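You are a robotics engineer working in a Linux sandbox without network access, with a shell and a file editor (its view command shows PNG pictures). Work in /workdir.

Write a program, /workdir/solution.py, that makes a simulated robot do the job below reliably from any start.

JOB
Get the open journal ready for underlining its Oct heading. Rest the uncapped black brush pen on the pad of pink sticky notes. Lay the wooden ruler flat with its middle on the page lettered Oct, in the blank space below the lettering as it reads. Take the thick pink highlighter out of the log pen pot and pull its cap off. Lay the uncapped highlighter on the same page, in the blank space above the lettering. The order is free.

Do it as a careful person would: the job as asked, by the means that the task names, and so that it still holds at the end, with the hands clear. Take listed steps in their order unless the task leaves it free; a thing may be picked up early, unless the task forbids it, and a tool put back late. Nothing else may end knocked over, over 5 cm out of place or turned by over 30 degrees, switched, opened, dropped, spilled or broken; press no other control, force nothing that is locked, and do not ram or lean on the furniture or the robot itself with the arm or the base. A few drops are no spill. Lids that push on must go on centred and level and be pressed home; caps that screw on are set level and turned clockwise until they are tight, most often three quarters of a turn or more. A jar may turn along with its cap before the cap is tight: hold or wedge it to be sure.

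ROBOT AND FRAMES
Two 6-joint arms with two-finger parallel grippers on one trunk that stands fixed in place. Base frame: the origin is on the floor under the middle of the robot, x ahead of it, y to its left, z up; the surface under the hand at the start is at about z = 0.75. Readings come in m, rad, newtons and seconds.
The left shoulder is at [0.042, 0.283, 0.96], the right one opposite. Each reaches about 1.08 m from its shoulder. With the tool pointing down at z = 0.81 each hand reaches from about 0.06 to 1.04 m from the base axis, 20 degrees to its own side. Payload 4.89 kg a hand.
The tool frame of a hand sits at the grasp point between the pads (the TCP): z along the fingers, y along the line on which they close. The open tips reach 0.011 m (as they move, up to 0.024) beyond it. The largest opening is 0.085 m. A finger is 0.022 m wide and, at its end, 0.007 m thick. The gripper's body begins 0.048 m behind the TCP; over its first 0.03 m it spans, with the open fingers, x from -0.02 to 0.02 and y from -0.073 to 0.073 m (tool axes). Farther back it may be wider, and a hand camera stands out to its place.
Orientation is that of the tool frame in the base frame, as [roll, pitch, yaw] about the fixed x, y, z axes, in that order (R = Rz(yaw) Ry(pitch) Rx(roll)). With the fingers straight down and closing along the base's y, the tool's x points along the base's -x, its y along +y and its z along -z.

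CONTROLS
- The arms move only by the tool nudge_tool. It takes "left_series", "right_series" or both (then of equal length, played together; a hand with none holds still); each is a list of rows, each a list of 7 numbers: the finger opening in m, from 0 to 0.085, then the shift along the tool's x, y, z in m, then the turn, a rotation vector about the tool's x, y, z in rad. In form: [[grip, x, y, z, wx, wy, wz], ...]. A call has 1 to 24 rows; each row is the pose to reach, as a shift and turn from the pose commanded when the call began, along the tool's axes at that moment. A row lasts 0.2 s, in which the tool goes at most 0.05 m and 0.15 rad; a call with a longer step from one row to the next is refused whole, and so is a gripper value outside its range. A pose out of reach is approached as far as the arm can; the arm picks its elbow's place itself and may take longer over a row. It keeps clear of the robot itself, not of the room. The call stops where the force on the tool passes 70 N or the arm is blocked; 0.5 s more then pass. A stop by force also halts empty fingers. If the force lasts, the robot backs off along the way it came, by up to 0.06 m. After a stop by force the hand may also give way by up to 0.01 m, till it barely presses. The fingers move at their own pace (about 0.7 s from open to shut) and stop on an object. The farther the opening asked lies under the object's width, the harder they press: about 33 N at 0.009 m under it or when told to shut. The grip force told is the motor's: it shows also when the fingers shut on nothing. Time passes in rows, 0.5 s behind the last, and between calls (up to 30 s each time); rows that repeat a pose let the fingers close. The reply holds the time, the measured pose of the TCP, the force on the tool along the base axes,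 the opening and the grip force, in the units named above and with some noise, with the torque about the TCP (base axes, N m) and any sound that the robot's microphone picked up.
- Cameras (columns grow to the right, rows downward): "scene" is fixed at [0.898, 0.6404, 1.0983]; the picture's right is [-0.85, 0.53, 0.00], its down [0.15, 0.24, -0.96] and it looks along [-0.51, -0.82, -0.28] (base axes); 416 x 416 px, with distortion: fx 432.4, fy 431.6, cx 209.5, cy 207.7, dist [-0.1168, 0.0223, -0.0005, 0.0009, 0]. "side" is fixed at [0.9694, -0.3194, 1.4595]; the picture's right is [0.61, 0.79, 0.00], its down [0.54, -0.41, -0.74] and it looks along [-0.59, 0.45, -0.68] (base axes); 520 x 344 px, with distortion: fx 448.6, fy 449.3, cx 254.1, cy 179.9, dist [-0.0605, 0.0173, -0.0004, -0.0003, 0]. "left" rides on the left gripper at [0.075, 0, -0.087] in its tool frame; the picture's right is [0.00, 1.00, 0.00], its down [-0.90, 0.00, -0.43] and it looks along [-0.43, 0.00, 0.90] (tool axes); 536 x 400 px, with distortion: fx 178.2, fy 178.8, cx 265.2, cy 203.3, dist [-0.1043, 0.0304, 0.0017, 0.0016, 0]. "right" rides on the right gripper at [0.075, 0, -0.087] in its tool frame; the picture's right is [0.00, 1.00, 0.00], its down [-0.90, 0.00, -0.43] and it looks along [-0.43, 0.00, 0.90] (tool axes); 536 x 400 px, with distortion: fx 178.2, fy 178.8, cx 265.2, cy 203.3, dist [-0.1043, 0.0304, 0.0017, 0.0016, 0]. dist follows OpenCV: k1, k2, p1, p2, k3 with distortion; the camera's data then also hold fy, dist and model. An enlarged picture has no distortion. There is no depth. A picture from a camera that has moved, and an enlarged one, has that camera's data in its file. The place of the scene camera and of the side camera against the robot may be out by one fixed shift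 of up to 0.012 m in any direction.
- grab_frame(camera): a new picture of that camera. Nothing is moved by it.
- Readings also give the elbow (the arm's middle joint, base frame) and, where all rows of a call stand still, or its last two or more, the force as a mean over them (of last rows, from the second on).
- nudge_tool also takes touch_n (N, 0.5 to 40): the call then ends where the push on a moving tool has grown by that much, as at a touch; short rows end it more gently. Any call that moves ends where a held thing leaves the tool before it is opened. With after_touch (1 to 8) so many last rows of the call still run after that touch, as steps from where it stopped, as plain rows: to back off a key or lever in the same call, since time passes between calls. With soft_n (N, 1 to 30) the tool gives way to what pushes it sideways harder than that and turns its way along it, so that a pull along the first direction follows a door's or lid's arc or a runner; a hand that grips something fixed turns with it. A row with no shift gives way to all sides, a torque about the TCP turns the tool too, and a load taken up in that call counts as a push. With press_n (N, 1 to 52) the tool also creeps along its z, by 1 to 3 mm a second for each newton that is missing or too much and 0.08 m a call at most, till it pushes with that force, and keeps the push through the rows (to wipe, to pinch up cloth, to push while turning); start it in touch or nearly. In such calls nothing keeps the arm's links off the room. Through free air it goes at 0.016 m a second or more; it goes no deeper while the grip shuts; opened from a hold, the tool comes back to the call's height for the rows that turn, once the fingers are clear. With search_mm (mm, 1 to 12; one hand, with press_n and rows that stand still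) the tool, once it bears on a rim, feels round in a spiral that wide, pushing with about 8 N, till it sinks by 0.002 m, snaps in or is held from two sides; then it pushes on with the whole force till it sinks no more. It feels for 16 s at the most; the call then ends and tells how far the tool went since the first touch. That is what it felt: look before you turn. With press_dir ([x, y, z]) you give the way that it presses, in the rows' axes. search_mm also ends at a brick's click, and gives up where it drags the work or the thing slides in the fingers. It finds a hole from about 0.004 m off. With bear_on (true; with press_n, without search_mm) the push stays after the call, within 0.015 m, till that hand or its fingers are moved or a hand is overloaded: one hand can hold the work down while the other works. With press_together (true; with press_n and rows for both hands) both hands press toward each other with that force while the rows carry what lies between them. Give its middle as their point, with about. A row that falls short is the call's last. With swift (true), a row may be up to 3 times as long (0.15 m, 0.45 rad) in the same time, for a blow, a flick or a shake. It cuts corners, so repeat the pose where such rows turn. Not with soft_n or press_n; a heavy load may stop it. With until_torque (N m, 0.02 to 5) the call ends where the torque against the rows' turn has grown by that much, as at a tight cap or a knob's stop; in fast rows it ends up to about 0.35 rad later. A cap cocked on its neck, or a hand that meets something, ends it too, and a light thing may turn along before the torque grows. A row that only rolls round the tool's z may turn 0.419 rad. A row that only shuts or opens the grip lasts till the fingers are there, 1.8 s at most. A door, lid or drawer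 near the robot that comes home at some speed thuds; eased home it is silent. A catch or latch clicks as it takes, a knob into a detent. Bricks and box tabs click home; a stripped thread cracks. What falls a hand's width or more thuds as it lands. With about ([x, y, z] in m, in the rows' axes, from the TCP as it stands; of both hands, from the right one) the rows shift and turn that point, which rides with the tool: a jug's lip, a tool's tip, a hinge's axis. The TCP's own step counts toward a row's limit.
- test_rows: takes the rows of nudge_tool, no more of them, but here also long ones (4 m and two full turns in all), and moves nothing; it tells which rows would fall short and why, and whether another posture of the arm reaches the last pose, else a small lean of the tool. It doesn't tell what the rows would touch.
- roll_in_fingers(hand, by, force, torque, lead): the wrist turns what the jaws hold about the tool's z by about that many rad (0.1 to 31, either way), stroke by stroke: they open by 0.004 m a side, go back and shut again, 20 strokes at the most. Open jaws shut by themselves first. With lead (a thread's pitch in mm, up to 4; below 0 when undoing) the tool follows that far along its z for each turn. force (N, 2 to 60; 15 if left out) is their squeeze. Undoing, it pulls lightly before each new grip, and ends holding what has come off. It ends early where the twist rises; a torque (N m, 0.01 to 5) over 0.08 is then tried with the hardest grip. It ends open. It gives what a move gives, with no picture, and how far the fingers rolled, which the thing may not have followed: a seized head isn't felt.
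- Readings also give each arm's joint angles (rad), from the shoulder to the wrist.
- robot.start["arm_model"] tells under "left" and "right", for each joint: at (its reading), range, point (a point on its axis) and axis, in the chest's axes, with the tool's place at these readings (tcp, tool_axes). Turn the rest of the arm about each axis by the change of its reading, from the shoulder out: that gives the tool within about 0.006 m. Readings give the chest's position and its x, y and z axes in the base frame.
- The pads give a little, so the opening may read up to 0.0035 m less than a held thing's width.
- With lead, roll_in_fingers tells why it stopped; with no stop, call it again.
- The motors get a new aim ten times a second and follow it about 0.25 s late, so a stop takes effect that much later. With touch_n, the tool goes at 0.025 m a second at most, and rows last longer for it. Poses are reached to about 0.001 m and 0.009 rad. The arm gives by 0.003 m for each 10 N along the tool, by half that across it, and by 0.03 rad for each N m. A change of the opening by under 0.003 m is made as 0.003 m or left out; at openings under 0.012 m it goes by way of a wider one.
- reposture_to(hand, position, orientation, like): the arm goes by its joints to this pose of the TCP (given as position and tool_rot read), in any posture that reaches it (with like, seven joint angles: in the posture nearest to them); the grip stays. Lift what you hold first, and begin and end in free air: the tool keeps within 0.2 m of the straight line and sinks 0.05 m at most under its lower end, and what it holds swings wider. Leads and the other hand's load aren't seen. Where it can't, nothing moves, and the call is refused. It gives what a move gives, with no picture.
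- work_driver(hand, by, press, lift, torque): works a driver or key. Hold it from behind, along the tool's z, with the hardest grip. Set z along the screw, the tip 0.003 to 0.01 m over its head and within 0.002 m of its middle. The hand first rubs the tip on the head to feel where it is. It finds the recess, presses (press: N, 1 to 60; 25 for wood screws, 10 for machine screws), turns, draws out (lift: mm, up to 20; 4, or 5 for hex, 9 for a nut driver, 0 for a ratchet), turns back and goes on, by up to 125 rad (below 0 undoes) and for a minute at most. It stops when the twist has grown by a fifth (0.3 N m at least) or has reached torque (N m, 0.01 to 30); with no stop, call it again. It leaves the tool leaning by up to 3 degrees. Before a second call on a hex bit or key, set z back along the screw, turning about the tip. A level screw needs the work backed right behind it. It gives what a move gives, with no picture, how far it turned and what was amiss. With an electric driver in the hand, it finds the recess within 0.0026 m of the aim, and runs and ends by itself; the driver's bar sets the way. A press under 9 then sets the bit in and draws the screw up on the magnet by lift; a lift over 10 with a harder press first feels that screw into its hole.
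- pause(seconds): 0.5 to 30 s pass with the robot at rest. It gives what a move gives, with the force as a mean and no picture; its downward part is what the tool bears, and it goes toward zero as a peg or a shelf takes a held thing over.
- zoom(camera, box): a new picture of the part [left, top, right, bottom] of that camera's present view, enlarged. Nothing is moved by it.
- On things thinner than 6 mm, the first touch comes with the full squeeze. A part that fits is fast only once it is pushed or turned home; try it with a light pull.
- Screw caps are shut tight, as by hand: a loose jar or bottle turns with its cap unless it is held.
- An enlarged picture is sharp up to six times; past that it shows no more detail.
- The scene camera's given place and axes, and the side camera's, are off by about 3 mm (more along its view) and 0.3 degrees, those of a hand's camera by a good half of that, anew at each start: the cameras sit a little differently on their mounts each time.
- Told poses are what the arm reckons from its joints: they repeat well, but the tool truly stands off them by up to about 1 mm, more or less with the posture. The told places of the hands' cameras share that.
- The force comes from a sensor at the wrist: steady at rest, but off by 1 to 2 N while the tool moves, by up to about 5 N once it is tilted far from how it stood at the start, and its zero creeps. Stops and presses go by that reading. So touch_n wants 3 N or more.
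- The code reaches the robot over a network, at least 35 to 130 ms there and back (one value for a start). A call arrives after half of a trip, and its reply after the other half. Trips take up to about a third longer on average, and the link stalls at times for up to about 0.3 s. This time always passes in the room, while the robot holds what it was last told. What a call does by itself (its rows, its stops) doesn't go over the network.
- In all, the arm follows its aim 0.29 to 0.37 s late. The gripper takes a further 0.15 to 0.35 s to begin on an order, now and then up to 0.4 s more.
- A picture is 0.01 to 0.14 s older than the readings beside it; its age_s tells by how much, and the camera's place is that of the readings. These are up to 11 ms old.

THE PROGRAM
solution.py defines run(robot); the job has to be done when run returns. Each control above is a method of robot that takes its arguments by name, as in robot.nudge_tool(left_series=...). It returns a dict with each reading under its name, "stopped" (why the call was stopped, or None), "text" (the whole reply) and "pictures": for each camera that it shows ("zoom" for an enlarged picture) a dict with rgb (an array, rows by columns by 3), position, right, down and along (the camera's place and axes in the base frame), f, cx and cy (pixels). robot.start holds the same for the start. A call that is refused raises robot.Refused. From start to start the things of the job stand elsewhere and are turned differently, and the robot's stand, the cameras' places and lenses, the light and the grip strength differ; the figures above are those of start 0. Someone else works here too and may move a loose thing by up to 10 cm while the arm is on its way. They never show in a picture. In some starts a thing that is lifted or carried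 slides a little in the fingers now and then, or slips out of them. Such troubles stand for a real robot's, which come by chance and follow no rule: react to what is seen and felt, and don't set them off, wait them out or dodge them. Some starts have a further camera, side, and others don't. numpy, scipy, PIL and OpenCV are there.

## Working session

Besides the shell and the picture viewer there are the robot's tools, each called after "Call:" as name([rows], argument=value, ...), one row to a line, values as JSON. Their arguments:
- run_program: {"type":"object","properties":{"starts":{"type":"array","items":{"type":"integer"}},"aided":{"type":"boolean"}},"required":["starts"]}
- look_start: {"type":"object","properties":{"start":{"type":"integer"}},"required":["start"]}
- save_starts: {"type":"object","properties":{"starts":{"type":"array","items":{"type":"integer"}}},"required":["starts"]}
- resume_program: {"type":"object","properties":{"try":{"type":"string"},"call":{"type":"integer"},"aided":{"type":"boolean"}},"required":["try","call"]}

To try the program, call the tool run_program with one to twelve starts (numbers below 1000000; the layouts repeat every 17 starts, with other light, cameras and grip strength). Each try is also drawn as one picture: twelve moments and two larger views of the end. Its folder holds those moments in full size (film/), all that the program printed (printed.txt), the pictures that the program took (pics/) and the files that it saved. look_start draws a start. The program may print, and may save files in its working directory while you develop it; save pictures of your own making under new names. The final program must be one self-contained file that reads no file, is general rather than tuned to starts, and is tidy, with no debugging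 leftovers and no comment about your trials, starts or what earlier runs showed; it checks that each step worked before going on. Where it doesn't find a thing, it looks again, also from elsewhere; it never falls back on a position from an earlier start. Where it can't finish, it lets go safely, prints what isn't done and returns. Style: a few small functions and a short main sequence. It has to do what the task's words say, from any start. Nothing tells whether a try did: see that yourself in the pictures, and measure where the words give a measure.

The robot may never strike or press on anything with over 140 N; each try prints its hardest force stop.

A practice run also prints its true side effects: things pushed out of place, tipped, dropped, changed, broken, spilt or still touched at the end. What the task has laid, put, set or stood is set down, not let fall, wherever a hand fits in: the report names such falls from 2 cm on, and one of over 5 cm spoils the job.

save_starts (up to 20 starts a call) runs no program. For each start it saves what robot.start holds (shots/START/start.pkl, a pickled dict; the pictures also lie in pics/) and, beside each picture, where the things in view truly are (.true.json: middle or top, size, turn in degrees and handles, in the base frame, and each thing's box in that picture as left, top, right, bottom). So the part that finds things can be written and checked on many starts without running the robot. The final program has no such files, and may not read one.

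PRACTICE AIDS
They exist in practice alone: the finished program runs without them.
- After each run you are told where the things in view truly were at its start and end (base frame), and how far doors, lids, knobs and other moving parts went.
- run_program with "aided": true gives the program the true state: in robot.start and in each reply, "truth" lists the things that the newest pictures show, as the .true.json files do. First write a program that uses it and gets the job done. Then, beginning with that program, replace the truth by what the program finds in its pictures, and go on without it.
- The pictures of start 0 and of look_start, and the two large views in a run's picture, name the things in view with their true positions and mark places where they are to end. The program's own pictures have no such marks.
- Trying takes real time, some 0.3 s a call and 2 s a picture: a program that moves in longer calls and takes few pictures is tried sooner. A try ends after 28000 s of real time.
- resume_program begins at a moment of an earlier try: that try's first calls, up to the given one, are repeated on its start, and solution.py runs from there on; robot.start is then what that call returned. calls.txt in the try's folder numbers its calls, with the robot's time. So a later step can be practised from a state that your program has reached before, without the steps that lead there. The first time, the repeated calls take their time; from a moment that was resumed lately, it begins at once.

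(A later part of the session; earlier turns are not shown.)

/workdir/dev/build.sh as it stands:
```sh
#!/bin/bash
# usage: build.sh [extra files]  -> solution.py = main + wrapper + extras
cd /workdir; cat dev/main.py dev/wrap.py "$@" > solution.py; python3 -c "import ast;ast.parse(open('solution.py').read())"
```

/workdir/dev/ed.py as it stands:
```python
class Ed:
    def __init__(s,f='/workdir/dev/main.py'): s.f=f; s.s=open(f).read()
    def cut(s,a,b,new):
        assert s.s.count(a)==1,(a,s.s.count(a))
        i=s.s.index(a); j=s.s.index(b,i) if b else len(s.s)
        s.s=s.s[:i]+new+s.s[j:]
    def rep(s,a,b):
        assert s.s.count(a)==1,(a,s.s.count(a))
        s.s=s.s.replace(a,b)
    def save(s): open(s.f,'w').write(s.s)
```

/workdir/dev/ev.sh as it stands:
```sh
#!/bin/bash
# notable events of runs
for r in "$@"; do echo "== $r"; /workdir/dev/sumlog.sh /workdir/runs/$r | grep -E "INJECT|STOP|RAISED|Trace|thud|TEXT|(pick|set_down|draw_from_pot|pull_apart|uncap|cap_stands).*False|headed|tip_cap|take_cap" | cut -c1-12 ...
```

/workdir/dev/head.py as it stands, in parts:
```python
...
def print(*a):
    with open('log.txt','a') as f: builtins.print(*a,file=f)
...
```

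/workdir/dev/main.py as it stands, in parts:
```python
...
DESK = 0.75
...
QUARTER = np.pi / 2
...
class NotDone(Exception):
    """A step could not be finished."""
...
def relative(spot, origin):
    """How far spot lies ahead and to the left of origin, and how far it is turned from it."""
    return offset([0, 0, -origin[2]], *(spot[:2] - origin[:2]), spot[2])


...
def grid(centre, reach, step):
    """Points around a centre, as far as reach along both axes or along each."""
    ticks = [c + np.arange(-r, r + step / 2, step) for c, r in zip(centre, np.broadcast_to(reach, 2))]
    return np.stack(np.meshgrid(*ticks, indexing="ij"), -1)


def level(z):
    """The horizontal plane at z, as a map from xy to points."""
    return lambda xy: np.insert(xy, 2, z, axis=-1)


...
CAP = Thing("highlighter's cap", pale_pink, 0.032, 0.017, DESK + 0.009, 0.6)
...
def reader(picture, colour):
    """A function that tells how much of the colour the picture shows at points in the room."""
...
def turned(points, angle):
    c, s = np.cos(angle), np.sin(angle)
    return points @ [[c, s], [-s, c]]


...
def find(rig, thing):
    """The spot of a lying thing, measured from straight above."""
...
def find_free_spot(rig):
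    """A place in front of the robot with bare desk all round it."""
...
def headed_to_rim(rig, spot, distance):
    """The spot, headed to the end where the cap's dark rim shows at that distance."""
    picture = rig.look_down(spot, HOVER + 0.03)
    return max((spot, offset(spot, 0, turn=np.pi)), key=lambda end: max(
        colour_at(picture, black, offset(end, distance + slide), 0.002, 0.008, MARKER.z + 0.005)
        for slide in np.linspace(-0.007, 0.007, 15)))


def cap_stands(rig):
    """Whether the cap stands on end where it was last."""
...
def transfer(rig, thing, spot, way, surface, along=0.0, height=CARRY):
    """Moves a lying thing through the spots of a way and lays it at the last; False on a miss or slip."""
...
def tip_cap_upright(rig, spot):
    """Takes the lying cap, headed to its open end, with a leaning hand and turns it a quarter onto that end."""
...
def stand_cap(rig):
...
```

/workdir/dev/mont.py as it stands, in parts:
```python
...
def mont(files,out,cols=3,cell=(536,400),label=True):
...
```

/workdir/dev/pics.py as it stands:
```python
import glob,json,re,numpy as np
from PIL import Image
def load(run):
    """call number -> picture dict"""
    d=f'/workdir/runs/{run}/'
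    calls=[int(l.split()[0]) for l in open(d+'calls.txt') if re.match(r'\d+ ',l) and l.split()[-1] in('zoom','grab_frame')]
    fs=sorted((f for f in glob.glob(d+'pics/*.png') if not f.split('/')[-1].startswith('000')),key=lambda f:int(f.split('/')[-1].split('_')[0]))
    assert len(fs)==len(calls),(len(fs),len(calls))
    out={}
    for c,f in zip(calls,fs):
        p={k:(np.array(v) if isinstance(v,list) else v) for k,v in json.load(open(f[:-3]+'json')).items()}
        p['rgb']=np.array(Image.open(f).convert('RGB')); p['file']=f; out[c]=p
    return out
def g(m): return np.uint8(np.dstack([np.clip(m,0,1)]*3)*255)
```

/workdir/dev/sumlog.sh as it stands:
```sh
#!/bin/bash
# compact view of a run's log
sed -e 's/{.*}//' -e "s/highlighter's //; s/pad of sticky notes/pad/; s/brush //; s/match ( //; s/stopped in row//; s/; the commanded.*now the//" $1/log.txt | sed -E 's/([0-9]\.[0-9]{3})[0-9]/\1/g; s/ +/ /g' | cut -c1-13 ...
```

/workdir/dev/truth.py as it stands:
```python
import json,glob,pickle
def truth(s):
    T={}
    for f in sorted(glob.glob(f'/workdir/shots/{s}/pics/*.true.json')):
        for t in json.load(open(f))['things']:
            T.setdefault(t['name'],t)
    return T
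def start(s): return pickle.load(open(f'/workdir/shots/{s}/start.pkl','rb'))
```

Call:
run_program(starts=[17,18,19,20], aided=true)

```text
start 17: the program ran to its end; ended at 1302 s after 920 calls; force stops 0; side effects: highlighter pink/cap tipped; picture: runs/019_start17/film.png
truly, at the start (base frame, m): purple-ink brush pen middle [0.628, 0.042, 0.761], turned -1.0 degrees; sticky notes middle [0.479, -0.021, 0.755], turned 26.0 degrees; ruler middle [0.366, 0.023, 0.751], turned -85.0 degrees; october page foot space top [0.592, 0.13, 0.757], turned -90.0 degrees; pink highlighter middle [0.73, 0.027, 0.818], turned 77.0 degrees; october page heading space top [0.728, 0.13, 0.757], turned -90.0 degrees; macaron sticker middle [0.612, 0.379, 0.759], turned -91.0 degrees; tracker page fold middle [0.656, 0.322, 0.759], turned to 0.9 degrees (shut 0.0, open 60.0); tracker page fold middle [0.656, 0.281, 0.763], turned to 0.8 degrees (shut 0.0, open 60.0); sticker book cover middle [0.62, 0.395, 0.757], turned to -0.0 degrees (shut 0.0, open 175.0); earth sticker middle [0.675, 0.296, 0.762], turned -90.0 degrees; sticker pack end flap middle [0.585, 0.416, 0.759], turned to -0.0 degrees (shut 0.0, open 178.0); sticker sheet fold middle [0.591, 0.415, 0.758], turned to 0.9 degrees (shut 0.0, open 70.0); sticker sheet fold middle [0.622, 0.413, 0.758], turned to 1.7 degrees (shut 0.0, open 70.0); cheesecake sticker middle [0.607, 0.418, 0.759], turned -94.0 degrees; striped planet sticker middle [0.571, 0.229, 0.766], turned -90.0 degrees
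truly, at the end (base frame, m): purple-ink brush pen middle [0.478, -0.015, 0.765], turned 4.0 degrees; sticky notes middle [0.479, -0.021, 0.755], turned 26.0 degrees; ruler middle [0.592, 0.105, 0.759], turned -90.0 degrees; october page foot space top [0.592, 0.13, 0.757], turned -90.0 degrees; pink highlighter middle [0.729, 0.133, 0.765], turned 180.0 degrees; october page heading space top [0.728, 0.13, 0.757], turned -90.0 degrees; gold tassel middle [0.553, 0.395, 0.751], turned -70.0 degrees; sticker pack end flap middle [0.585, 0.416, 0.759], turned to -0.0 degrees (shut 0.0, open 178.0); sticker sheet fold middle [0.591, 0.415, 0.758], turned to 0.9 degrees (shut 0.0, open 70.0); washi tape roll middle [0.585, 0.518, 0.757], turned -20.0 degrees; cupcake sticker middle [0.608, 0.448, 0.759], turned -94.0 degrees; cheesecake sticker middle [0.607, 0.418, 0.759], turned -94.0 degrees; macaron sticker middle [0.612, 0.379, 0.759], turned -91.0 degrees; sticker sheet fold middle [0.622, 0.413, 0.758], turned to 1.7 degrees (shut 0.0, open 70.0); sticker book cover middle [0.62, 0.395, 0.757], turned to -0.0 degrees (shut 0.0, open 175.0); sticker book middle [0.62, 0.395, 0.753], turned -94.0 degrees
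truly, parts that move: tracker page fold turns from 0 (shut) to 60 (open) degrees: 0.9 at the start, 0.9 to 0.9 on the way, 0.9 at the end; tracker page fold turns from 0 (shut) to 60 (open) degrees: 0.8 at the start, 0.8 to 0.8 on the way, 0.8 at the end; sticker book cover turns from 0 (shut) to 175 (open) degrees: -0 at the start, -0 to -0 on the way, -0 at the end; sticker pack end flap turns from 0 (shut) to 178 (open) degrees: -0 at the start, -0 to -0 on the way, -0 at the end; sticker sheet fold turns from 0 (shut) to 70 (open) degrees: 0.9 at the start, 0.9 to 0.9 on the way, 0.9 at the end; sticker sheet fold turns from 0 (shut) to 70 (open) degrees: 1.7 at the start, 1.7 to 1.7 on the way, 1.7 at the end; tracker page fold turns from 0 (shut) to 60 (open) degrees: 0 at the start, 0 to 0 on the way, 0 at the end; tracker page fold turns from 0 (shut) to 60 (open) degrees: -0.6 at the start, -0.6 to -0.6 on the way, -0.6 at the end
Not done: stand_cap: the cap does not stand upright

start 18: the program ran to its end; ended at 347 s after 198 calls; force stops 0; side effects: none; picture: runs/019_start18/film.png
truly, at the start (base frame, m): purple-ink brush pen middle [0.678, -0.008, 0.761], turned -1.0 degrees; sticky notes middle [0.538, -0.153, 0.755], turned -12.0 degrees; ruler middle [0.412, 0.266, 0.751], turned -164.0 degrees; october page foot space top [0.642, 0.08, 0.757], turned -90.0 degrees; pink highlighter middle [0.78, -0.023, 0.818], turned 77.0 degrees; october page heading space top [0.778, 0.08, 0.757], turned -90.0 degrees; purple pen cap middle [0.651, -0.162, 0.755], turned 32.0 degrees; pencil middle [0.66, -0.25, 0.754], turned -12.0 degrees; cupcake sticker middle [0.658, 0.398, 0.759], turned -94.0 degrees; cheesecake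 sticker middle [0.657, 0.368, 0.759], turned -94.0 degrees; sticker pack end flap middle [0.635, 0.366, 0.759], turned to -0.0 degrees (shut 0.0, open 178.0); sticker sheet fold middle [0.672, 0.363, 0.758], turned to 1.7 degrees (shut 0.0, open 70.0); sticker sheet fold middle [0.641, 0.365, 0.758], turned to 0.9 degrees (shut 0.0, open 70.0); donut sticker middle [0.706, 0.391, 0.758], turned -94.0 degrees; sticker book cover middle [0.67, 0.345, 0.757], turned to -0.0 degrees (shut 0.0, open 175.0); macaron sticker middle [0.662, 0.329, 0.759], turned -91.0 degrees
truly, at the end (base frame, m): purple-ink brush pen middle [0.538, -0.148, 0.765], turned 0.0 degrees; sticky notes middle [0.538, -0.153, 0.755], turned -12.0 degrees; ruler middle [0.643, 0.056, 0.76], turned -90.0 degrees; october page foot space top [0.642, 0.08, 0.757], turned -90.0 degrees; pink highlighter middle [0.778, 0.082, 0.765], turned 180.0 degrees; october page heading space top [0.778, 0.08, 0.757], turned -90.0 degrees; washi tape roll middle [0.635, 0.468, 0.757], turned -20.0 degrees; gold tassel middle [0.603, 0.345, 0.751], turned -70.0 degrees; sticker pack end flap middle [0.635, 0.366, 0.759], turned to -0.0 degrees (shut 0.0, open 178.0); sticker sheet fold middle [0.641, 0.365, 0.758], turned to 0.9 degrees (shut 0.0, open 70.0); cupcake sticker middle [0.658, 0.398, 0.759], turned -94.0 degrees; cheesecake sticker middle [0.657, 0.368, 0.759], turned -94.0 degrees; orange star sticker middle [0.661, 0.527, 0.75], turned -97.0 degrees; thermal printer design dial middle [0.729, -0.402, 0.807], turned to -0.0 degrees (shut -45.0, open 45.0); sticker sheet fold middle [0.672, 0.363, 0.758], turned to 1.7 degrees (shut 0.0, open 70.0); macaron sticker middle [0.662, 0.329, 0.759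], turned -91.0 degrees
truly, parts that move: sticker pack end flap turns from 0 (shut) to 178 (open) degrees: -0 at the start, -0 to -0 on the way, -0 at the end; sticker sheet fold turns from 0 (shut) to 70 (open) degrees: 1.7 at the start, 1.7 to 1.7 on the way, 1.7 at the end; sticker sheet fold turns from 0 (shut) to 70 (open) degrees: 0.9 at the start, 0.9 to 0.9 on the way, 0.9 at the end; sticker book cover turns from 0 (shut) to 175 (open) degrees: -0 at the start, -0 to -0 on the way, -0 at the end; tracker page fold turns from 0 (shut) to 60 (open) degrees: -0.6 at the start, -0.6 to -0.6 on the way, -0.6 at the end; tracker page fold turns from 0 (shut) to 60 (open) degrees: 0 at the start, 0 to 0 on the way, 0 at the end; tracker page fold turns from 0 (shut) to 60 (open) degrees: 0.8 at the start, 0.8 to 0.8 on the way, 0.8 at the end; tracker page turns from 0 (shut) to 124 (open) degrees: -0.3 at the start, -24.1 to -0.3 on the way, -18.4 at the end
Done.

start 19: the program ran to its end; ended at 284 s after 171 calls; force stops 0; side effects: none; picture: runs/019_start19/film.png
truly, at the start (base frame, m): purple-ink brush pen middle [0.628, -0.008, 0.761], turned -1.0 degrees; sticky notes middle [0.441, -0.129, 0.755], turned -113.0 degrees; ruler middle [0.342, 0.201, 0.751], turned -85.0 degrees; october page foot space top [0.592, 0.08, 0.757], turned -90.0 degrees; pink highlighter middle [0.73, -0.023, 0.818], turned 77.0 degrees; october page heading space top [0.728, 0.08, 0.757], turned -90.0 degrees; pink highlighter cap middle [0.725, -0.015, 0.866], turned 77.0 degrees; coral sunburst sticker middle [0.569, 0.205, 0.766], turned -90.0 degrees; striped planet sticker middle [0.571, 0.179, 0.766], turned -90.0 degrees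; purple pen cap middle [0.601, -0.162, 0.755], turned 32.0 degrees; tracker page fold middle [0.656, 0.191, 0.766], turned to -0.6 degrees (shut 0.0, open 60.0); tracker page fold middle [0.656, 0.231, 0.763], turned to 0.8 degrees (shut 0.0, open 60.0); tracker page fold middle [0.656, 0.167, 0.764], turned to 0.0 degrees (shut 0.0, open 60.0); pencil middle [0.61, -0.25, 0.754], turned -12.0 degrees; tracker page middle [0.656, 0.155, 0.761], turned to -0.3 degrees (shut 0.0, open 124.0); earth sticker middle [0.675, 0.246, 0.762], turned -90.0 degrees
truly, at the end (base frame, m): purple-ink brush pen middle [0.442, -0.126, 0.765], turned 0.0 degrees; sticky notes middle [0.441, -0.129, 0.755], turned -113.0 degrees; ruler middle [0.591, 0.055, 0.759], turned -90.0 degrees; october page foot space top [0.592, 0.08, 0.757], turned -90.0 degrees; pink highlighter middle [0.728, 0.091, 0.765], turned 0.0 degrees; october page heading space top [0.728, 0.08, 0.757], turned -90.0 degrees; washi tape roll middle [0.585, 0.468, 0.757], turned -20.0 degrees; sticker pack end flap middle [0.585, 0.366, 0.759], turned to -0.0 degrees (shut 0.0, open 178.0); gold tassel middle [0.553, 0.345, 0.751], turned -70.0 degrees; sticker sheet fold middle [0.591, 0.365, 0.758], turned to 0.9 degrees (shut 0.0, open 70.0); cupcake sticker middle [0.608, 0.398, 0.759], turned -94.0 degrees; thermal printer design dial middle [0.679, -0.402, 0.807], turned to -0.0 degrees (shut -45.0, open 45.0); cheesecake sticker middle [0.607, 0.368, 0.759], turned -94.0 degrees; sticker sheet fold middle [0.622, 0.363, 0.758], turned to 1.7 degrees (shut 0.0, open 70.0); macaron sticker middle [0.612, 0.329, 0.759], turned -91.0 degrees; sticker book cover middle [0.62, 0.345, 0.757], turned to -0.0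 degrees (shut 0.0, open 175.0)
truly, parts that move: tracker page fold turns from 0 (shut) to 60 (open) degrees: -0.6 at the start, -0.6 to -0.6 on the way, -0.6 at the end; tracker page fold turns from 0 (shut) to 60 (open) degrees: 0.8 at the start, 0.8 to 0.8 on the way, 0.8 at the end; tracker page fold turns from 0 (shut) to 60 (open) degrees: 0 at the start, 0 to 0 on the way, 0 at the end; tracker page turns from 0 (shut) to 124 (open) degrees: -0.3 at the start, -28 to -0.3 on the way, -21.3 at the end; journal cover turns from 179 (shut) to 0 (open) degrees: -0 at the start, -0 to -0 on the way, -0 at the end; tracker page fold turns from 0 (shut) to 60 (open) degrees: 0.9 at the start, 0.9 to 0.9 on the way, 0.9 at the end; thermal printer design dial turns from -45 (shut) to 45 (open) degrees: -0 at the start, -0 to -0 on the way, -0 at the end; sticker pack end flap turns from 0 (shut) to 178 (open) degrees: -0 at the start, -0 to -0 on the way, -0 at the end
Done.

start 20: the program ran to its end; ended at 305 s after 171 calls; force stops 0; side effects: none; picture: runs/019_start20/film.png
truly, at the start (base frame, m): purple-ink brush pen middle [0.628, -0.008, 0.761], turned -1.0 degrees; sticky notes middle [0.331, -0.365, 0.755], turned -14.0 degrees; ruler middle [0.367, 0.351, 0.751], turned 119.0 degrees; october page foot space top [0.592, 0.08, 0.757], turned -90.0 degrees; pink highlighter middle [0.73, -0.023, 0.818], turned 77.0 degrees; october page heading space top [0.728, 0.08, 0.757], turned -90.0 degrees; thermal printer design dial middle [0.679, -0.402, 0.807], turned to -0.0 degrees (shut -45.0, open 45.0); print key middle [0.677, -0.43, 0.802], slid to -0.0 (shut 0.0, open 0.002); thermal printer lid middle [0.749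, -0.43, 0.805], turned to -0.0 degrees (shut 0.0, open 105.0); thermal printer middle [0.692, -0.43, 0.778], turned -90.0 degrees; pencil middle [0.61, -0.25, 0.754], turned -12.0 degrees; purple pen cap middle [0.601, -0.162, 0.755], turned 32.0 degrees; pink highlighter cap middle [0.725, -0.015, 0.866], turned 77.0 degrees; coral sunburst sticker middle [0.569, 0.205, 0.766], turned -90.0 degrees; striped planet sticker middle [0.571, 0.179, 0.766], turned -90.0 degrees; log pen pot middle [0.748, -0.052, 0.782], turned -90.0 degrees
truly, at the end (base frame, m): purple-ink brush pen middle [0.33, -0.363, 0.765], turned -1.0 degrees; sticky notes middle [0.331, -0.365, 0.755], turned -14.0 degrees; ruler middle [0.588, 0.052, 0.759], turned 89.0 degrees; october page foot space top [0.592, 0.08, 0.757], turned -90.0 degrees; pink highlighter middle [0.724, 0.087, 0.765], turned 0.0 degrees; october page heading space top [0.728, 0.08, 0.757], turned -90.0 degrees; washi tape roll middle [0.585, 0.468, 0.757], turned -20.0 degrees; sticker pack end flap middle [0.585, 0.366, 0.759], turned to -0.0 degrees (shut 0.0, open 178.0); gold tassel middle [0.553, 0.345, 0.751], turned -70.0 degrees; sticker sheet fold middle [0.591, 0.365, 0.758], turned to 0.9 degrees (shut 0.0, open 70.0); cupcake sticker middle [0.608, 0.398, 0.759], turned -94.0 degrees; thermal printer design dial middle [0.679, -0.402, 0.807], turned to -0.0 degrees (shut -45.0, open 45.0); cheesecake sticker middle [0.607, 0.368, 0.759], turned -94.0 degrees; orange star sticker middle [0.611, 0.527, 0.75], turned -97.0 degrees; sticker sheet fold middle [0.622, 0.363, 0.758], turned to 1.7 degrees (shut 0.0, open 70.0); macaron sticker middle [0.612, 0.329, 0.759], turned -91.0 degrees
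truly, parts that move: thermal printer design dial turns from -45 (shut) to 45 (open) degrees: -0 at the start, -0 to -0 on the way, -0 at the end; print key slides from 0 (shut) to 2 (open) mm: -0 at the start, -0 to -0 on the way, -0 at the end; thermal printer lid turns from 0 (shut) to 105 (open) degrees: -0 at the start, -0 to -0 on the way, -0 at the end; tracker page fold turns from 0 (shut) to 60 (open) degrees: -0.6 at the start, -0.6 to -0.6 on the way, -0.6 at the end; tracker page fold turns from 0 (shut) to 60 (open) degrees: 0 at the start, 0 to 0 on the way, 0 at the end; tracker page fold turns from 0 (shut) to 60 (open) degrees: 0.8 at the start, 0.8 to 0.8 on the way, 0.8 at the end; tracker page turns from 0 (shut) to 124 (open) degrees: -0.3 at the start, -29.9 to -0.3 on the way, -20.9 at the end; journal cover turns from 179 (shut) to 0 (open) degrees: -0 at the start, -0 to -0 on the way, -0 at the end
Done.
```

```bash
cd /workdir/dev; ./ev.sh 019_start18 019_start19 019_start20;  ./sumlog.sh ../runs/019_start17 | grep -v "0.290 0.250" | awk '/INJECTED/{f=1} f' | grep -v "journal\|find_space" | head -64 | cut -c1-115
```

```text
== 019_start18
 86.0 #049 STOP 2 (left hand): the held thing left the tool [0.411, 0.266, 0.804] [0.420, -0.450, 1.069]
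 101.7 #058 pick ( left ruler [0.409 0.267 0.282] 0.000) -> False 
 192.3 #107 INJECTED DROP MARKER [ 0.456 0.161 0.870 -0.605 -0.002 0.003]
 197.6 #109 HEARD thud, thud
 236.5 #140 headed_to_rim ( [ 0.459 -0.034 -1.407] 0.031) -> [ 0.459 -0.034 -1.407] 
 276.5 #158 take_cap ( [0.45 0.119 0.866 0.785 0. 0. ]) -> None 
== 019_start19
 137.8 #079 INJECTED DROP MARKER [0.621 0.039 0.889 0.197 0.6 0.001]
 176.3 #110 headed_to_rim ( [ 0.630 0.036 -0.255] 0.031) -> [ 0.630 0.036 -0.255] 
 214.5 #130 take_cap ( [0.402 0.08 0.866 0.785 0. 0. ]) -> None 
== 019_start20
 153.2 #079 INJECTED DROP MARKER [ 0.494 0.091 0.871 -0.203 -0.499 -0.005]
 191.9 #112 headed_to_rim ( [ 0.461 0.064 -0.397] 0.031) -> [0.461 0.064 2.744] 
 232.8 #131 take_cap ( [ 0.45 -0.166 0.866 0.785 0. 0. ]) -> None 
 153.9 #081 INJECTED DROP MARKER [ 0.383 0.114 0.869 0.740 0.001 -0.000]
 153.9 #081 uncap ( [ 0.384 0.159 -1.570]) -> False 
 161.5 #085 raised_pink (( ) (0.550 0) 0.420) -> ([0.726 0.021 0.847 ]) 
 165.3 #088 raised_pink (( ) [0.726 0.021 0.847 ] 0.150) -> () 
 165.3 #088 raised_pink (( ) (0.550 0) 0.420) -> () 
 171.9 #094 raised_pink (( ) (0.550 0) 0.420) -> () 
 171.9 #094 raised_pink (( ) (0.550 0) 0.420) -> () 
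 178.3 #100 raised_pink (( ) (0.550 0) 0.420) -> () 
 178.3 #100 raised_pink (( ) (0.550 0) 0.420) -> () 
 185.1 #106 raised_pink (( ) (0.550 0) 0.420) -> () 
 185.1 #106 raised_pink (( ) (0.550 0) 0.420) -> () 
 189.0 #108 highlighter [ 0.383 0.114 -0.000] 0.120) -> (0.824 [ 0.386 0.129 -0.943 ]) 
 190.6 #110 find_free_spot () -> [ 0.36 0.024 -1.570] 
 193.6 #113 headed_to_rim ( [ 0.386 0.129 -0.943 ] 0.031) -> [ 0.386 0.129 -0.943 ] 
 204.2 #118 highlighter [ 0.386 0.129 -0.943 ] 0.030) -> (0.844 [ 0.390 0.124 -0.945]) 
 212.6 #123 grip left 0.015 27.8 [0.386, 0.129, 0.775] [0.1, -0.1, 0.3]
 212.6 #123 pick ( left highlighter [ 0.386 0.129 -0.943 ] 0) -> True 
 217.5 #125 carry left highlighter True
 225.7 #128 carry left highlighter True
 230.9 #131 grip right 0.016 32.7 [0.360, -0.022, 0.865] [-0.1, -1.7, -0.2]
 230.9 #131 take_cap ( [ 0.36 -0.022 0.866 0.785 0. 0. ]) -> None 
 235.6 #132 STOP 20 (right hand): the held thing left the tool; the commanded pose is now th [0.360, 0.034, 0.830] 
 235.6 #132 HEARD pop, thud
 235.6 #132 pull_apart () -> True 
 235.6 #132 uncap ( [ 0.36 0.024 -1.570]) -> True 
 242.5 #134 carry left highlighter True
 250.2 #138 set_down ( left 0.757) -> True 
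 255.4 #140 carry right cap False
 263.0 #145 highlighter [ 0.729 0.129 -1.572] 0.120) -> (0.835 [ 0.729 0.132 -1.579]) 
 263.0 #145 lay_highlighter () -> True 
 267.5 #147 top of the cap [ 0.359 -0.076 0.004] 0.040) -> (0.000 [ 0.388 -0.113 0. ]) 
 269.7 #149 top of the cap [ 0.388 -0.113 0. ] 0.040) -> (0.000 [ 0.414 -0.144 -0.785]) 
 269.7 #149 cap [ 0.414 -0.144 -0.785] 0.020) -> (0.000 [ 0.394 -0.164 1.421]) 
 269.7 #149 cap_stands () -> False 
 271.2 #151 cap [ 0.359 -0.076 0.004] 0.120) -> (0.846 [ 0.261 -0.007 0.606]) 
 273.0 #153 cap [ 0.261 -0.007 0.606] 0.120) -> (0.930 [ 0.261 -0.007 0.507]) 
 274.5 #155 top of the cap [ 0.261 -0.007 0.507] 0.040) -> (0.868 [ 0.255 -0.010 0.530]) 
 275.6 #157 top of the cap [ 0.255 -0.010 0.530] 0.040) -> (0.864 [ 0.254 -0.010 0.530]) 
 275.6 #157 cap [ 0.254 -0.010 0.530] 0.020) -> (0.980 [ 0.261 -0.007 0.510]) 
 275.6 #157 cap_stands () -> False 
 278.5 #160 headed_to_rim ( [ 0.261 -0.007 0.507] 0.014) -> [ 0.261 -0.007 0.507] 
 291.2 #165 TEXT ["right hand out of reach, approached as far as the arm can: row 3 (row 3: the arm would meet the 
 292.3 #166 TEXT ["right hand out of reach, approached as far as the arm can: row 2 (row 2: the arm would meet the 
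 294.6 #168 grip right 0.0 23.9 [0.250, -0.014, 0.794] [-1.2, -1.2, 0.4]
 294.6 #168 carry right cap False
 296.2 #169 tip_cap_upright ( [ 0.261 -0.007 0.507]) -> None 
 301.1 #172 top of the cap [ 0.261 -0.007 0.507] 0.040) -> (0.869 [ 0.255 -0.010 0.517]) 
 302.2 #174 top of the cap [ 0.255 -0.010 0.517] 0.040) -> (0.871 [ 0.254 -0.010 0.528]) 
 302.2 #174 cap [ 0.254 -0.010 0.528] 0.020) -> (0.988 [ 0.261 -0.007 0.518]) 
 302.2 #174 cap_stands () -> False 
 303.8 #176 cap [ 0.261 -0.007 0.507] 0.120) -> (0.921 [ 0.261 -0.007 0.507 ]) 
 305.3 #178 top of the cap [ 0.261 -0.007 0.507 ] 0.040) -> (0.872 [ 0.255 -0.010 0.513]) 
 306.4 #180 top of the cap [ 0.255 -0.010 0.513] 0.040) -> (0.872 [ 0.255 -0.010 0.520]) 
 306.4 #180 cap [ 0.255 -0.010 0.520] 0.020) -> (0.986 [ 0.261 -0.007 0.518]) 
 306.4 #180 cap_stands () -> False 
 309.2 #183 headed_to_rim ( [ 0.261 -0.007 0.507 ] 0.014) -> [ 0.261 -0.007 0.507 ] 
 321.8 #188 TEXT ["right hand out of reach, approached as far as the arm can: row 3 (row 3: the arm would meet the 
 322.9 #189 TEXT ["right hand out of reach, approached as far as the arm can: row 2 (row 2: the arm would meet the 
 325.4 #191 grip right 0.0 26.6 [0.250, -0.013, 0.793] [-1.4, -0.9, -0.4]
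 325.4 #191 carry right cap False
 327.0 #192 tip_cap_upright ( [ 0.261 -0.007 0.507 ]) -> None 
 331.9 #195 top of the cap [ 0.261 -0.007 0.507 ] 0.040) -> (0.862 [ 0.255 -0.010 0.518 ]) 
 333.1 #197 top of the cap [ 0.255 -0.010 0.518 ] 0.040) -> (0.868 [ 0.254 -0.010 0.511]) 
 333.1 #197 cap [ 0.254 -0.010 0.511] 0.020) -> (0.984 [ 0.261 -0.007 0.512]) 
```

```bash
cd /workdir/dev; cat > e1.py <<'EOF'
from ed import Ed
e=Ed()
e.cut('def stand_cap(rig):','def let_go','''def stand_cap(rig):
    if CAP not in rig.last or cap_stands(rig):
        return False
    free = find_free_spot(rig)
    for _ in range(10):
        spot = find(rig, CAP)
        if cap_stands(rig):
            return True
        if within(spot, free, 0.05, 0.04, 0.5):
            tip_cap_upright(rig, headed_to_rim(rig, spot, 0.014))
        else:
            transfer(rig, CAP, spot, [free], DESK)
        if cap_stands(rig):
            return True
    raise NotDone("the cap does not stand upright")


''')
e.rep('''def within(spot, goal, along, across):
    return all(abs(relative(spot, goal)[:2]) < [along, across])


def facing(spot, heading):
    """The spot, turned end for end if that brings it nearer to the heading."""
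    return np.r_[spot[:2], heading + (spot[2] - heading + QUARTER) % np.pi - QUARTER]
''','''def facing(spot, heading):
    """The spot, turned end for end if that brings it nearer to the heading."""
    return np.r_[spot[:2], heading + (spot[2] - heading + QUARTER) % np.pi - QUARTER]


def within(spot, goal, along, across, turn=np.pi):
    return all(abs(relative(facing(spot, goal[2]), goal)) < [along, across, turn])
''')
e.rep('within(ruler, goal, 0.018, 0.014) and abs(np.sin(ruler[2] - goal[2])) < 0.15 and not fell','within(ruler, goal, 0.018, 0.014, 0.15) and not fell')
e.rep('centre = np.array([0.42, 0.03])','centre = np.array([0.47, 0.03])')
e.rep('* 0.003, 0.14)','* 0.003, 0.125)')
e.rep('gaps < [0.06, 0.15]','gaps < [0.11, 0.15]')
e.rep('-0.078 * barrel','-0.055 * barrel')
e.save()
EOF
python3 e1.py; python3 mkdrop.py 21:CAP/1/0.05 22:CAP/1/0.3 23:CAP/1/0.1/0.88/0.3/0.5/0 ; ./build.sh dev/x_drop.py
```

```text
(no output)
```

Call:
run_program(starts=[21,22,23], aided=true)

```text
start 21: the program ran to its end; ended at 468 s after 270 calls; force stops 0; side effects: none; picture: runs/020_start21/film.png
truly, at the start (base frame, m): purple-ink brush pen middle [0.578, -0.008, 0.761], turned -1.0 degrees; sticky notes middle [0.401, -0.338, 0.755], turned 132.0 degrees; ruler middle [0.407, 0.141, 0.751], turned 86.0 degrees; october page foot space top [0.542, 0.08, 0.757], turned -90.0 degrees; pink highlighter middle [0.68, -0.022, 0.818], turned 77.0 degrees; october page heading space top [0.678, 0.08, 0.757], turned -90.0 degrees; pink highlighter cap middle [0.675, -0.015, 0.866], turned 77.0 degrees; pencil middle [0.56, -0.25, 0.754], turned -12.0 degrees; thermal printer design dial middle [0.629, -0.402, 0.807], turned to -0.0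 degrees (shut -45.0, open 45.0); purple pen cap middle [0.551, -0.162, 0.755], turned 32.0 degrees; print key middle [0.627, -0.43, 0.802], slid to -0.0 (shut 0.0, open 0.002); thermal printer lid middle [0.699, -0.43, 0.805], turned to -0.0 degrees (shut 0.0, open 105.0); log pen pot middle [0.698, -0.052, 0.782], turned -90.0 degrees; thermal printer middle [0.642, -0.43, 0.778], turned -90.0 degrees; coral sunburst sticker middle [0.519, 0.205, 0.766], turned -90.0 degrees; striped planet sticker middle [0.521, 0.179, 0.766], turned -90.0 degrees
truly, at the end (base frame, m): purple-ink brush pen middle [0.401, -0.334, 0.765], turned -1.0 degrees; sticky notes middle [0.401, -0.338, 0.755], turned 132.0 degrees; ruler middle [0.541, 0.054, 0.759], turned 90.0 degrees; october page foot space top [0.542, 0.08, 0.757], turned -90.0 degrees; pink highlighter middle [0.677, 0.08, 0.765], turned 180.0 degrees; october page heading space top [0.678, 0.08, 0.757], turned -90.0 degrees; washi tape roll middle [0.535, 0.468, 0.757], turned -20.0 degrees; thermal printer design dial middle [0.629, -0.402, 0.807], turned to -0.0 degrees (shut -45.0, open 45.0); sticker pack end flap middle [0.535, 0.366, 0.759], turned to -0.0 degrees (shut 0.0, open 178.0); cupcake sticker middle [0.558, 0.398, 0.759], turned -94.0 degrees; sticker sheet fold middle [0.541, 0.365, 0.758], turned to 0.9 degrees (shut 0.0, open 70.0); gold tassel middle [0.503, 0.345, 0.751], turned -70.0 degrees; cheesecake sticker middle [0.557, 0.368, 0.759], turned -94.0 degrees; sticker sheet fold middle [0.572, 0.363, 0.758], turned to 1.7 degrees (shut 0.0, open 70.0); macaron sticker middle [0.562, 0.329, 0.759], turned -91.0 degrees; sticker book cover middle [0.57, 0.345, 0.757], turned to -0.0 degrees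 (shut 0.0, open 175.0)
truly, parts that move: thermal printer design dial turns from -45 (shut) to 45 (open) degrees: -0 at the start, -0 to -0 on the way, -0 at the end; print key slides from 0 (shut) to 2 (open) mm: -0 at the start, -0 to -0 on the way, -0 at the end; thermal printer lid turns from 0 (shut) to 105 (open) degrees: -0 at the start, -0 to -0 on the way, -0 at the end; tracker page fold turns from 0 (shut) to 60 (open) degrees: -0.6 at the start, -0.6 to -0.6 on the way, -0.6 at the end; tracker page fold turns from 0 (shut) to 60 (open) degrees: 0 at the start, 0 to 0 on the way, 0 at the end; tracker page fold turns from 0 (shut) to 60 (open) degrees: 0.8 at the start, 0.8 to 0.8 on the way, 0.8 at the end; tracker page turns from 0 (shut) to 124 (open) degrees: -0.3 at the start, -25.6 to -0.3 on the way, -20.9 at the end; desk lamp head turns from 0 (shut) to 60 (open) degrees: 0 at the start, 0 to 0 on the way, 0 at the end
Done.

start 22: the program ran to its end; ended at 312 s after 180 calls; force stops 0; side effects: none; picture: runs/020_start22/film.png
truly, at the start (base frame, m): purple-ink brush pen middle [0.678, 0.042, 0.761], turned -1.0 degrees; sticky notes middle [0.343, -0.089, 0.755], turned 112.0 degrees; ruler middle [0.47, 0.119, 0.751], turned 55.0 degrees; october page foot space top [0.642, 0.13, 0.757], turned -90.0 degrees; pink highlighter middle [0.78, 0.027, 0.818], turned 77.0 degrees; october page heading space top [0.778, 0.13, 0.757], turned -90.0 degrees; macaron sticker middle [0.662, 0.379, 0.759], turned -91.0 degrees; sticker pack end flap middle [0.635, 0.416, 0.759], turned to -0.0 degrees (shut 0.0, open 178.0); cheesecake sticker middle [0.657, 0.418, 0.759], turned -94.0 degrees; sticker sheet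 fold middle [0.641, 0.415, 0.758], turned to 0.9 degrees (shut 0.0, open 70.0); sticker sheet fold middle [0.672, 0.413, 0.758], turned to 1.7 degrees (shut 0.0, open 70.0); sticker book cover middle [0.67, 0.395, 0.757], turned to -0.0 degrees (shut 0.0, open 175.0); sticker book middle [0.67, 0.395, 0.753], turned -94.0 degrees; cupcake sticker middle [0.658, 0.448, 0.759], turned -94.0 degrees; ice cream sticker middle [0.717, 0.385, 0.758], turned -94.0 degrees; clear sticker sheet middle [0.718, 0.41, 0.758], turned -94.0 degrees
truly, at the end (base frame, m): purple-ink brush pen middle [0.344, -0.092, 0.765], turned -115.0 degrees; sticky notes middle [0.343, -0.089, 0.755], turned 112.0 degrees; ruler middle [0.642, 0.106, 0.759], turned 90.0 degrees; october page foot space top [0.642, 0.13, 0.757], turned -90.0 degrees; pink highlighter middle [0.78, 0.133, 0.765], turned -179.0 degrees; october page heading space top [0.778, 0.13, 0.757], turned -90.0 degrees; gold tassel middle [0.603, 0.395, 0.751], turned -70.0 degrees; sticker pack end flap middle [0.635, 0.416, 0.759], turned to -0.0 degrees (shut 0.0, open 178.0); sticker sheet fold middle [0.641, 0.415, 0.758], turned to 0.9 degrees (shut 0.0, open 70.0); washi tape roll middle [0.635, 0.518, 0.757], turned -20.0 degrees; cupcake sticker middle [0.658, 0.448, 0.759], turned -94.0 degrees; cheesecake sticker middle [0.657, 0.418, 0.759], turned -94.0 degrees; macaron sticker middle [0.662, 0.379, 0.759], turned -91.0 degrees; sticker sheet fold middle [0.672, 0.413, 0.758], turned to 1.7 degrees (shut 0.0, open 70.0); sticker book cover middle [0.67, 0.395, 0.757], turned to -0.0 degrees (shut 0.0, open 175.0); sticker book middle [0.67, 0.395, 0.753], turned -94.0 degrees
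truly, parts that move: sticker pack end flap turns from 0 (shut) to 178 (open) degrees: -0 at the start, -0 to -0 on the way, -0 at the end; sticker sheet fold turns from 0 (shut) to 70 (open) degrees: 0.9 at the start, 0.9 to 0.9 on the way, 0.9 at the end; sticker sheet fold turns from 0 (shut) to 70 (open) degrees: 1.7 at the start, 1.7 to 1.7 on the way, 1.7 at the end; sticker book cover turns from 0 (shut) to 175 (open) degrees: -0 at the start, -0 to -0 on the way, -0 at the end; tracker page fold turns from 0 (shut) to 60 (open) degrees: 0 at the start, 0 to 0 on the way, 0 at the end; tracker page fold turns from 0 (shut) to 60 (open) degrees: -0.6 at the start, -0.6 to -0.6 on the way, -0.6 at the end; tracker page turns from 0 (shut) to 124 (open) degrees: -0.3 at the start, -33.2 to -0.3 on the way, -26 at the end; thermal printer design dial turns from -45 (shut) to 45 (open) degrees: -0 at the start, -0 to -0 on the way, -0 at the end
Done.

start 23: the program ran to its end; ended at 328 s after 198 calls; force stops 0; side effects: highlighter pink/cap tipped; picture: runs/020_start23/film.png
truly, at the start (base frame, m): purple-ink brush pen middle [0.628, -0.008, 0.761], turned -1.0 degrees; sticky notes middle [0.333, -0.18, 0.755], turned -140.0 degrees; ruler middle [0.43, 0.084, 0.751], turned -89.0 degrees; october page foot space top [0.592, 0.08, 0.757], turned -90.0 degrees; pink highlighter middle [0.73, -0.023, 0.818], turned 77.0 degrees; october page heading space top [0.728, 0.08, 0.757], turned -90.0 degrees; purple pen cap middle [0.601, -0.162, 0.755], turned 32.0 degrees; pink highlighter cap middle [0.725, -0.015, 0.866], turned 77.0 degrees; pencil middle [0.61, -0.25, 0.754], turned -12.0 degrees; thermal printer design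 dial middle [0.679, -0.402, 0.807], turned to -0.0 degrees (shut -45.0, open 45.0); macaron sticker middle [0.612, 0.329, 0.759], turned -91.0 degrees; sticker pack end flap middle [0.585, 0.366, 0.759], turned to -0.0 degrees (shut 0.0, open 178.0); sticker book cover middle [0.62, 0.345, 0.757], turned to -0.0 degrees (shut 0.0, open 175.0); cheesecake sticker middle [0.607, 0.368, 0.759], turned -94.0 degrees; sticker sheet fold middle [0.591, 0.365, 0.758], turned to 0.9 degrees (shut 0.0, open 70.0); sticker sheet fold middle [0.622, 0.363, 0.758], turned to 1.7 degrees (shut 0.0, open 70.0)
truly, at the end (base frame, m): purple-ink brush pen middle [0.335, -0.176, 0.765], turned 0.0 degrees; sticky notes middle [0.333, -0.18, 0.755], turned -140.0 degrees; ruler middle [0.592, 0.055, 0.759], turned -90.0 degrees; october page foot space top [0.592, 0.08, 0.757], turned -90.0 degrees; pink highlighter middle [0.728, 0.083, 0.765], turned -180.0 degrees; october page heading space top [0.728, 0.08, 0.757], turned -90.0 degrees; washi tape roll middle [0.585, 0.468, 0.757], turned -20.0 degrees; sticker pack end flap middle [0.585, 0.366, 0.759], turned to -0.0 degrees (shut 0.0, open 178.0); gold tassel middle [0.553, 0.345, 0.751], turned -70.0 degrees; sticker sheet fold middle [0.591, 0.365, 0.758], turned to 0.9 degrees (shut 0.0, open 70.0); cupcake sticker middle [0.608, 0.398, 0.759], turned -94.0 degrees; thermal printer design dial middle [0.679, -0.402, 0.807], turned to -0.0 degrees (shut -45.0, open 45.0); cheesecake sticker middle [0.607, 0.368, 0.759], turned -94.0 degrees; sticker sheet fold middle [0.622, 0.363, 0.758], turned to 1.7 degrees (shut 0.0, open 70.0); macaron sticker middle [0.612, 0.329, 0.759], turned -91.0 degrees; sticker book cover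 middle [0.62, 0.345, 0.757], turned to -0.0 degrees (shut 0.0, open 175.0)
truly, parts that move: thermal printer design dial turns from -45 (shut) to 45 (open) degrees: -0 at the start, -0 to -0 on the way, -0 at the end; sticker pack end flap turns from 0 (shut) to 178 (open) degrees: -0 at the start, -0 to -0 on the way, -0 at the end; sticker book cover turns from 0 (shut) to 175 (open) degrees: -0 at the start, -0 to -0 on the way, -0 at the end; sticker sheet fold turns from 0 (shut) to 70 (open) degrees: 0.9 at the start, 0.9 to 0.9 on the way, 0.9 at the end; sticker sheet fold turns from 0 (shut) to 70 (open) degrees: 1.7 at the start, 1.7 to 1.7 on the way, 1.7 at the end; tracker page fold turns from 0 (shut) to 60 (open) degrees: -0.6 at the start, -0.6 to -0.6 on the way, -0.6 at the end; tracker page fold turns from 0 (shut) to 60 (open) degrees: 0 at the start, 0 to 0 on the way, 0 at the end; tracker page fold turns from 0 (shut) to 60 (open) degrees: 0.8 at the start, 0.8 to 0.8 on the way, 0.8 at the end
Done.
```

```bash
cd /workdir/dev; ./ev.sh 020_start21 020_start22;  ./sumlog.sh ../runs/020_start23 | grep -v "0.290 0.250" | awk '/INJECTED/{f=1} f' | grep -v "journal\|find_space" | head -44 | cut -c1-115; grep tip_cap ../runs/020_start23/log.txt | grep -o "'cap'.*" | cut -c1-80
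```

```text
== 020_start21
 183.0 #094 HEARD thud
 184.3 #095 INJECTED DROP CAP [ 0.393 0.037 0.899 0.745 -0.000 0.002]
 203.0 #106 pick ( left highlighter [0.675 0.067 1.557] 0.000) -> False 
 285.6 #152 cap_stands () -> False 
 295.2 #162 cap_stands () -> False 
 330.0 #182 cap_stands () -> False 
 334.1 #188 cap_stands () -> False 
 336.5 #191 headed_to_rim ( [0.415 0.077 1.581] 0.014) -> [0.415 0.077 1.581] 
 368.8 #205 tip_cap_upright ( [0.415 0.077 1.581]) -> None 
== 020_start22
 187.4 #095 HEARD thud
 188.9 #096 INJECTED DROP CAP [ 0.476 0.021 0.875 0.549 -0.004 0.005]
 200.9 #105 cap_stands () -> False 
 207.6 #115 cap_stands () -> False 
 241.9 #135 cap_stands () -> False 
 245.9 #141 cap_stands () -> False 
 248.6 #144 headed_to_rim ( [ 0.509 -0.061 -1.543] 0.014) -> [ 0.509 -0.061 -1.543] 
 279.1 #157 tip_cap_upright ( [ 0.509 -0.061 -1.543]) -> None 
 211.8 #115 INJECTED DROP CAP [ 0.429 0.052 0.879 0.300 0.503 -0.002]
 218.2 #120 highlighter [ 0.729 0.083 -1.569] 0.120) -> (0.838 [ 0.728 0.085 -1.577]) 
 218.2 #120 lay_highlighter () -> True 
 220.7 #122 top of the cap [ 0.429 0.052 -0.002] 0.040) -> (0.087 [ 0.391 0.009 -1.058]) 
 221.9 #124 top of the cap [ 0.391 0.009 -1.058] 0.040) -> (0.102 [ 0.341 -0.031 -0.153]) 
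 221.9 #124 cap [ 0.341 -0.031 -0.153] 0.020) -> (0.067 [ 0.339 -0.024 1.301]) 
 221.9 #124 cap_stands () -> False 
 223.6 #126 find_free_spot () -> [ 0.389 0.165 -1.570] 
 224.7 #128 cap [ 0.429 0.052 -0.002] 0.120) -> (0.758 [0.518 0.137 0.795 ]) 
 226.3 #130 cap [0.518 0.137 0.795 ] 0.120) -> (0.997 [0.519 0.139 0.752]) 
 227.8 #132 top of the cap [0.519 0.139 0.752] 0.040) -> (0.874 [0.523 0.143 0.762]) 
 228.8 #134 top of the cap [0.523 0.143 0.762] 0.040) -> (0.875 [0.514 0.135 0.785]) 
 228.8 #134 cap [0.514 0.135 0.785] 0.020) -> (1.000 [0.518 0.139 0.795]) 
 228.8 #134 cap_stands () -> False 
 236.8 #138 cap [0.519 0.139 0.752] 0.030) -> (0.838 [0.519 0.139 0.850]) 
 244.7 #143 grip left 0.016 40.4 [0.52, 0.139, 0.775] [-0.4, 0.1, -0.3]
 244.7 #143 pick ( left cap [0.519 0.139 0.752] 0.000) -> True 
 249.3 #145 carry left cap True
 257.1 #149 set_down ( left 0.750) -> True 
 261.9 #152 top of the cap [0.389 0.165 1.563] 0.040) -> (0.872 [0.390 0.170 1.590]) 
 262.9 #154 top of the cap [0.390 0.170 1.590] 0.040) -> (0.873 [ 0.389 0.170 -1.541]) 
 262.9 #154 cap [ 0.389 0.170 -1.541] 0.020) -> (0.910 [0.389 0.163 1.489]) 
 262.9 #154 cap_stands () -> False 
 264.4 #156 cap [0.389 0.165 1.563] 0.120) -> (0.916 [0.389 0.164 1.507]) 
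 265.9 #158 top of the cap [0.389 0.164 1.507] 0.040) -> (0.878 [0.39 0.170 1.528]) 
 266.9 #160 top of the cap [0.39 0.170 1.528] 0.040) -> (0.871 [ 0.390 0.170 -1.564]) 
 266.9 #160 cap [ 0.390 0.170 -1.564] 0.020) -> (0.916 [ 0.389 0.163 -1.604]) 
 266.9 #160 cap_stands () -> False 
 269.2 #163 headed_to_rim ( [0.389 0.164 1.507] 0.014) -> [0.389 0.164 1.507] 
 286.7 #170 grip left 0.016 39.7 [0.388, 0.152, 0.775] [-1.0, 0.6, -0.2]
 294.4 #173 carry left cap True
 299.6 #176 tip_cap_upright ( [0.389 0.164 1.507]) -> None 
 306.4 #179 top of the cap [0.391 0.179 1.506] 0.040) -> (0.890 [ 0.390 0.162 -1.396]) 
 307.4 #181 top of the cap [ 0.390 0.162 -1.396] 0.040) -> (0.934 [0.390 0.162 1.548 ]) 
 307.4 #181 cap [0.390 0.162 1.548 ] 0.020) -> (0.505 [0.396 0.163 0.260]) 
 307.4 #181 cap_stands () -> True 
 307.4 #181 stand_cap () -> True 
 310.2 #183 pad [ 0.335 -0.177 -0.890] 0.120) -> (0.912 [ 0.335 -0.177 -0.880]) 
 311.2 #185 pen [ 0.337 -0.178 -1.569] 0.120) -> (0.738 [ 0.337 -0.178 -1.576]) 
 311.2 #185 rest_pen () -> False 
 316.5 #189 ruler [ 0.591 0.054 -1.575] 0.120) -> (0.731 [ 0.591 0.054 -1.575]) 
 316.5 #189 lay_ruler () -> False 
 321.2 #193 highlighter [ 0.728 0.085 -1.577] 0.120) -> (0.848 [ 0.728 0.085 -1.577]) 
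 321.2 #193 lay_highlighter () -> False 
'cap': ([0.39, 0.161, 0.766], -139.0, 180), 'pot': ([0.744, -0.048, 0.782], -89.
```

```bash
cd /workdir/dev; cat > crop.py <<'EOF'
from pics import *; from main import *; from mont import mont
np.set_printoptions(precision=2,suppress=True,linewidth=200)
def crop(p,spot,z,f=None,r=(0.02,0.027),step=0.0002):
    q=grid((0,0),r,step)[...,::-1]*[1,-1]
    pl=level(z)(turned(q,spot[2])+spot[:2])
    if f is None: return np.uint8(np.dstack([reader(p,lambda im,i=i:im[...,i].astype(float))(pl) for i in range(3)]))
    return g(reader(p,f)(pl))
def events(pattern,runs='../runs/0*'):
    for d in sorted(glob.glob(runs)):
        run=d.split('/')[-1]
        try: ls=[m for m in (re.search(r'#(\d+) +'+pattern,l) for l in open(d+'/log.txt')) if m]; P=load(run) if ls else None
        except Exception: continue
        for m in ls: yield run,P[int(m[1])],m
V=lambda s:np.array(s.split(),float)
EOF
cat > t2.py <<'EOF'
from crop import *
ims=[]
for run,p,m in events(r'headed_to_rim \( \[(.*?)\] 0.014\) -> \[(.*?)\]'):
    print(run,m[1],m[3]); ims+=[crop(p,V(m[3]),0.759),crop(p,V(m[3]),0.759,black)]
seen=set()
for run,p,m in list(events(r'match \( top of the cap .*-> \(([\d.]+) \[(.*?)\]'))[::-1]:
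    if run not in seen and len(seen)<12: seen.add(run); print(run,m[1],end=', '); ims.append(crop(p,np.r_[V(m[3])[:2],0],0.782))
mont(ims,'v.png',6,(230,170))
EOF
python3 t2.py
```

```text
018_start14 241  0.4017  0.1611 -1.0545
018_start16 145  0.3811  0.0012 -1.5257
018_start7 112  0.3838  0.101  -0.5413
019_start17 160  0.261  -0.0076  0.5071
019_start17 183  0.2612 -0.0077  0.507 
019_start17 206  0.2612 -0.0077  0.5025
019_start17 229  0.2613 -0.0077  0.5141
019_start17 252  0.2608 -0.0072  0.5076
019_start17 275  0.2609 -0.0074  0.509 
019_start17 298  0.2609 -0.0074  0.5041
019_start17 321  0.2608 -0.0073  0.5152
019_start17 356  0.2608 -0.0072  0.5155
019_start17 379  0.261  -0.0074  0.5116
019_start17 402  0.2611 -0.0074  0.5156
019_start17 425  0.2607 -0.0074  0.5051
019_start17 448  0.2608 -0.0074  0.5079
019_start17 471  0.2609 -0.0073  0.5064
019_start17 494  0.2607 -0.0071  0.517 
019_start17 517  0.2609 -0.0073  0.5166
019_start17 552  0.2607 -0.007   0.5098
019_start17 575  0.2608 -0.0072  0.5107
019_start17 598  0.2607 -0.0074  0.5075
019_start17 621  0.261  -0.0071  0.5083
019_start17 644  0.2608 -0.0073  0.5017
019_start17 667  0.2607 -0.0074  0.5062
019_start17 690  0.2609 -0.0072  0.5056
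019_start17 713  0.2608 -0.0075  0.5073
019_start17 748  0.2608 -0.0073  0.505 
019_start17 771  0.2607 -0.0074  0.5132
019_start17 794  0.261  -0.0072  0.5123
019_start17 817  0.2611 -0.0072  0.5094
019_start17 840  0.2612 -0.0072  0.5205
019_start17 863  0.2609 -0.0074  0.5213
019_start17 886  0.2609 -0.0073  0.5133
019_start17 909  0.2609 -0.0074  0.5092
020_start21 191 0.4151 0.077  1.5812
020_start22 144  0.5099 -0.0615 -1.5433
020_start23 163 0.3896 0.1641 1.5072
020_start23 197, 020_start22 179, 020_start21 269, 019_start20 170, 019_start19 170, 019_start18 197, 019_start17 906, 018_start7 146, 018_start3 183, 018_start16 179, 018_start15 166, 018_start14 275, 
```

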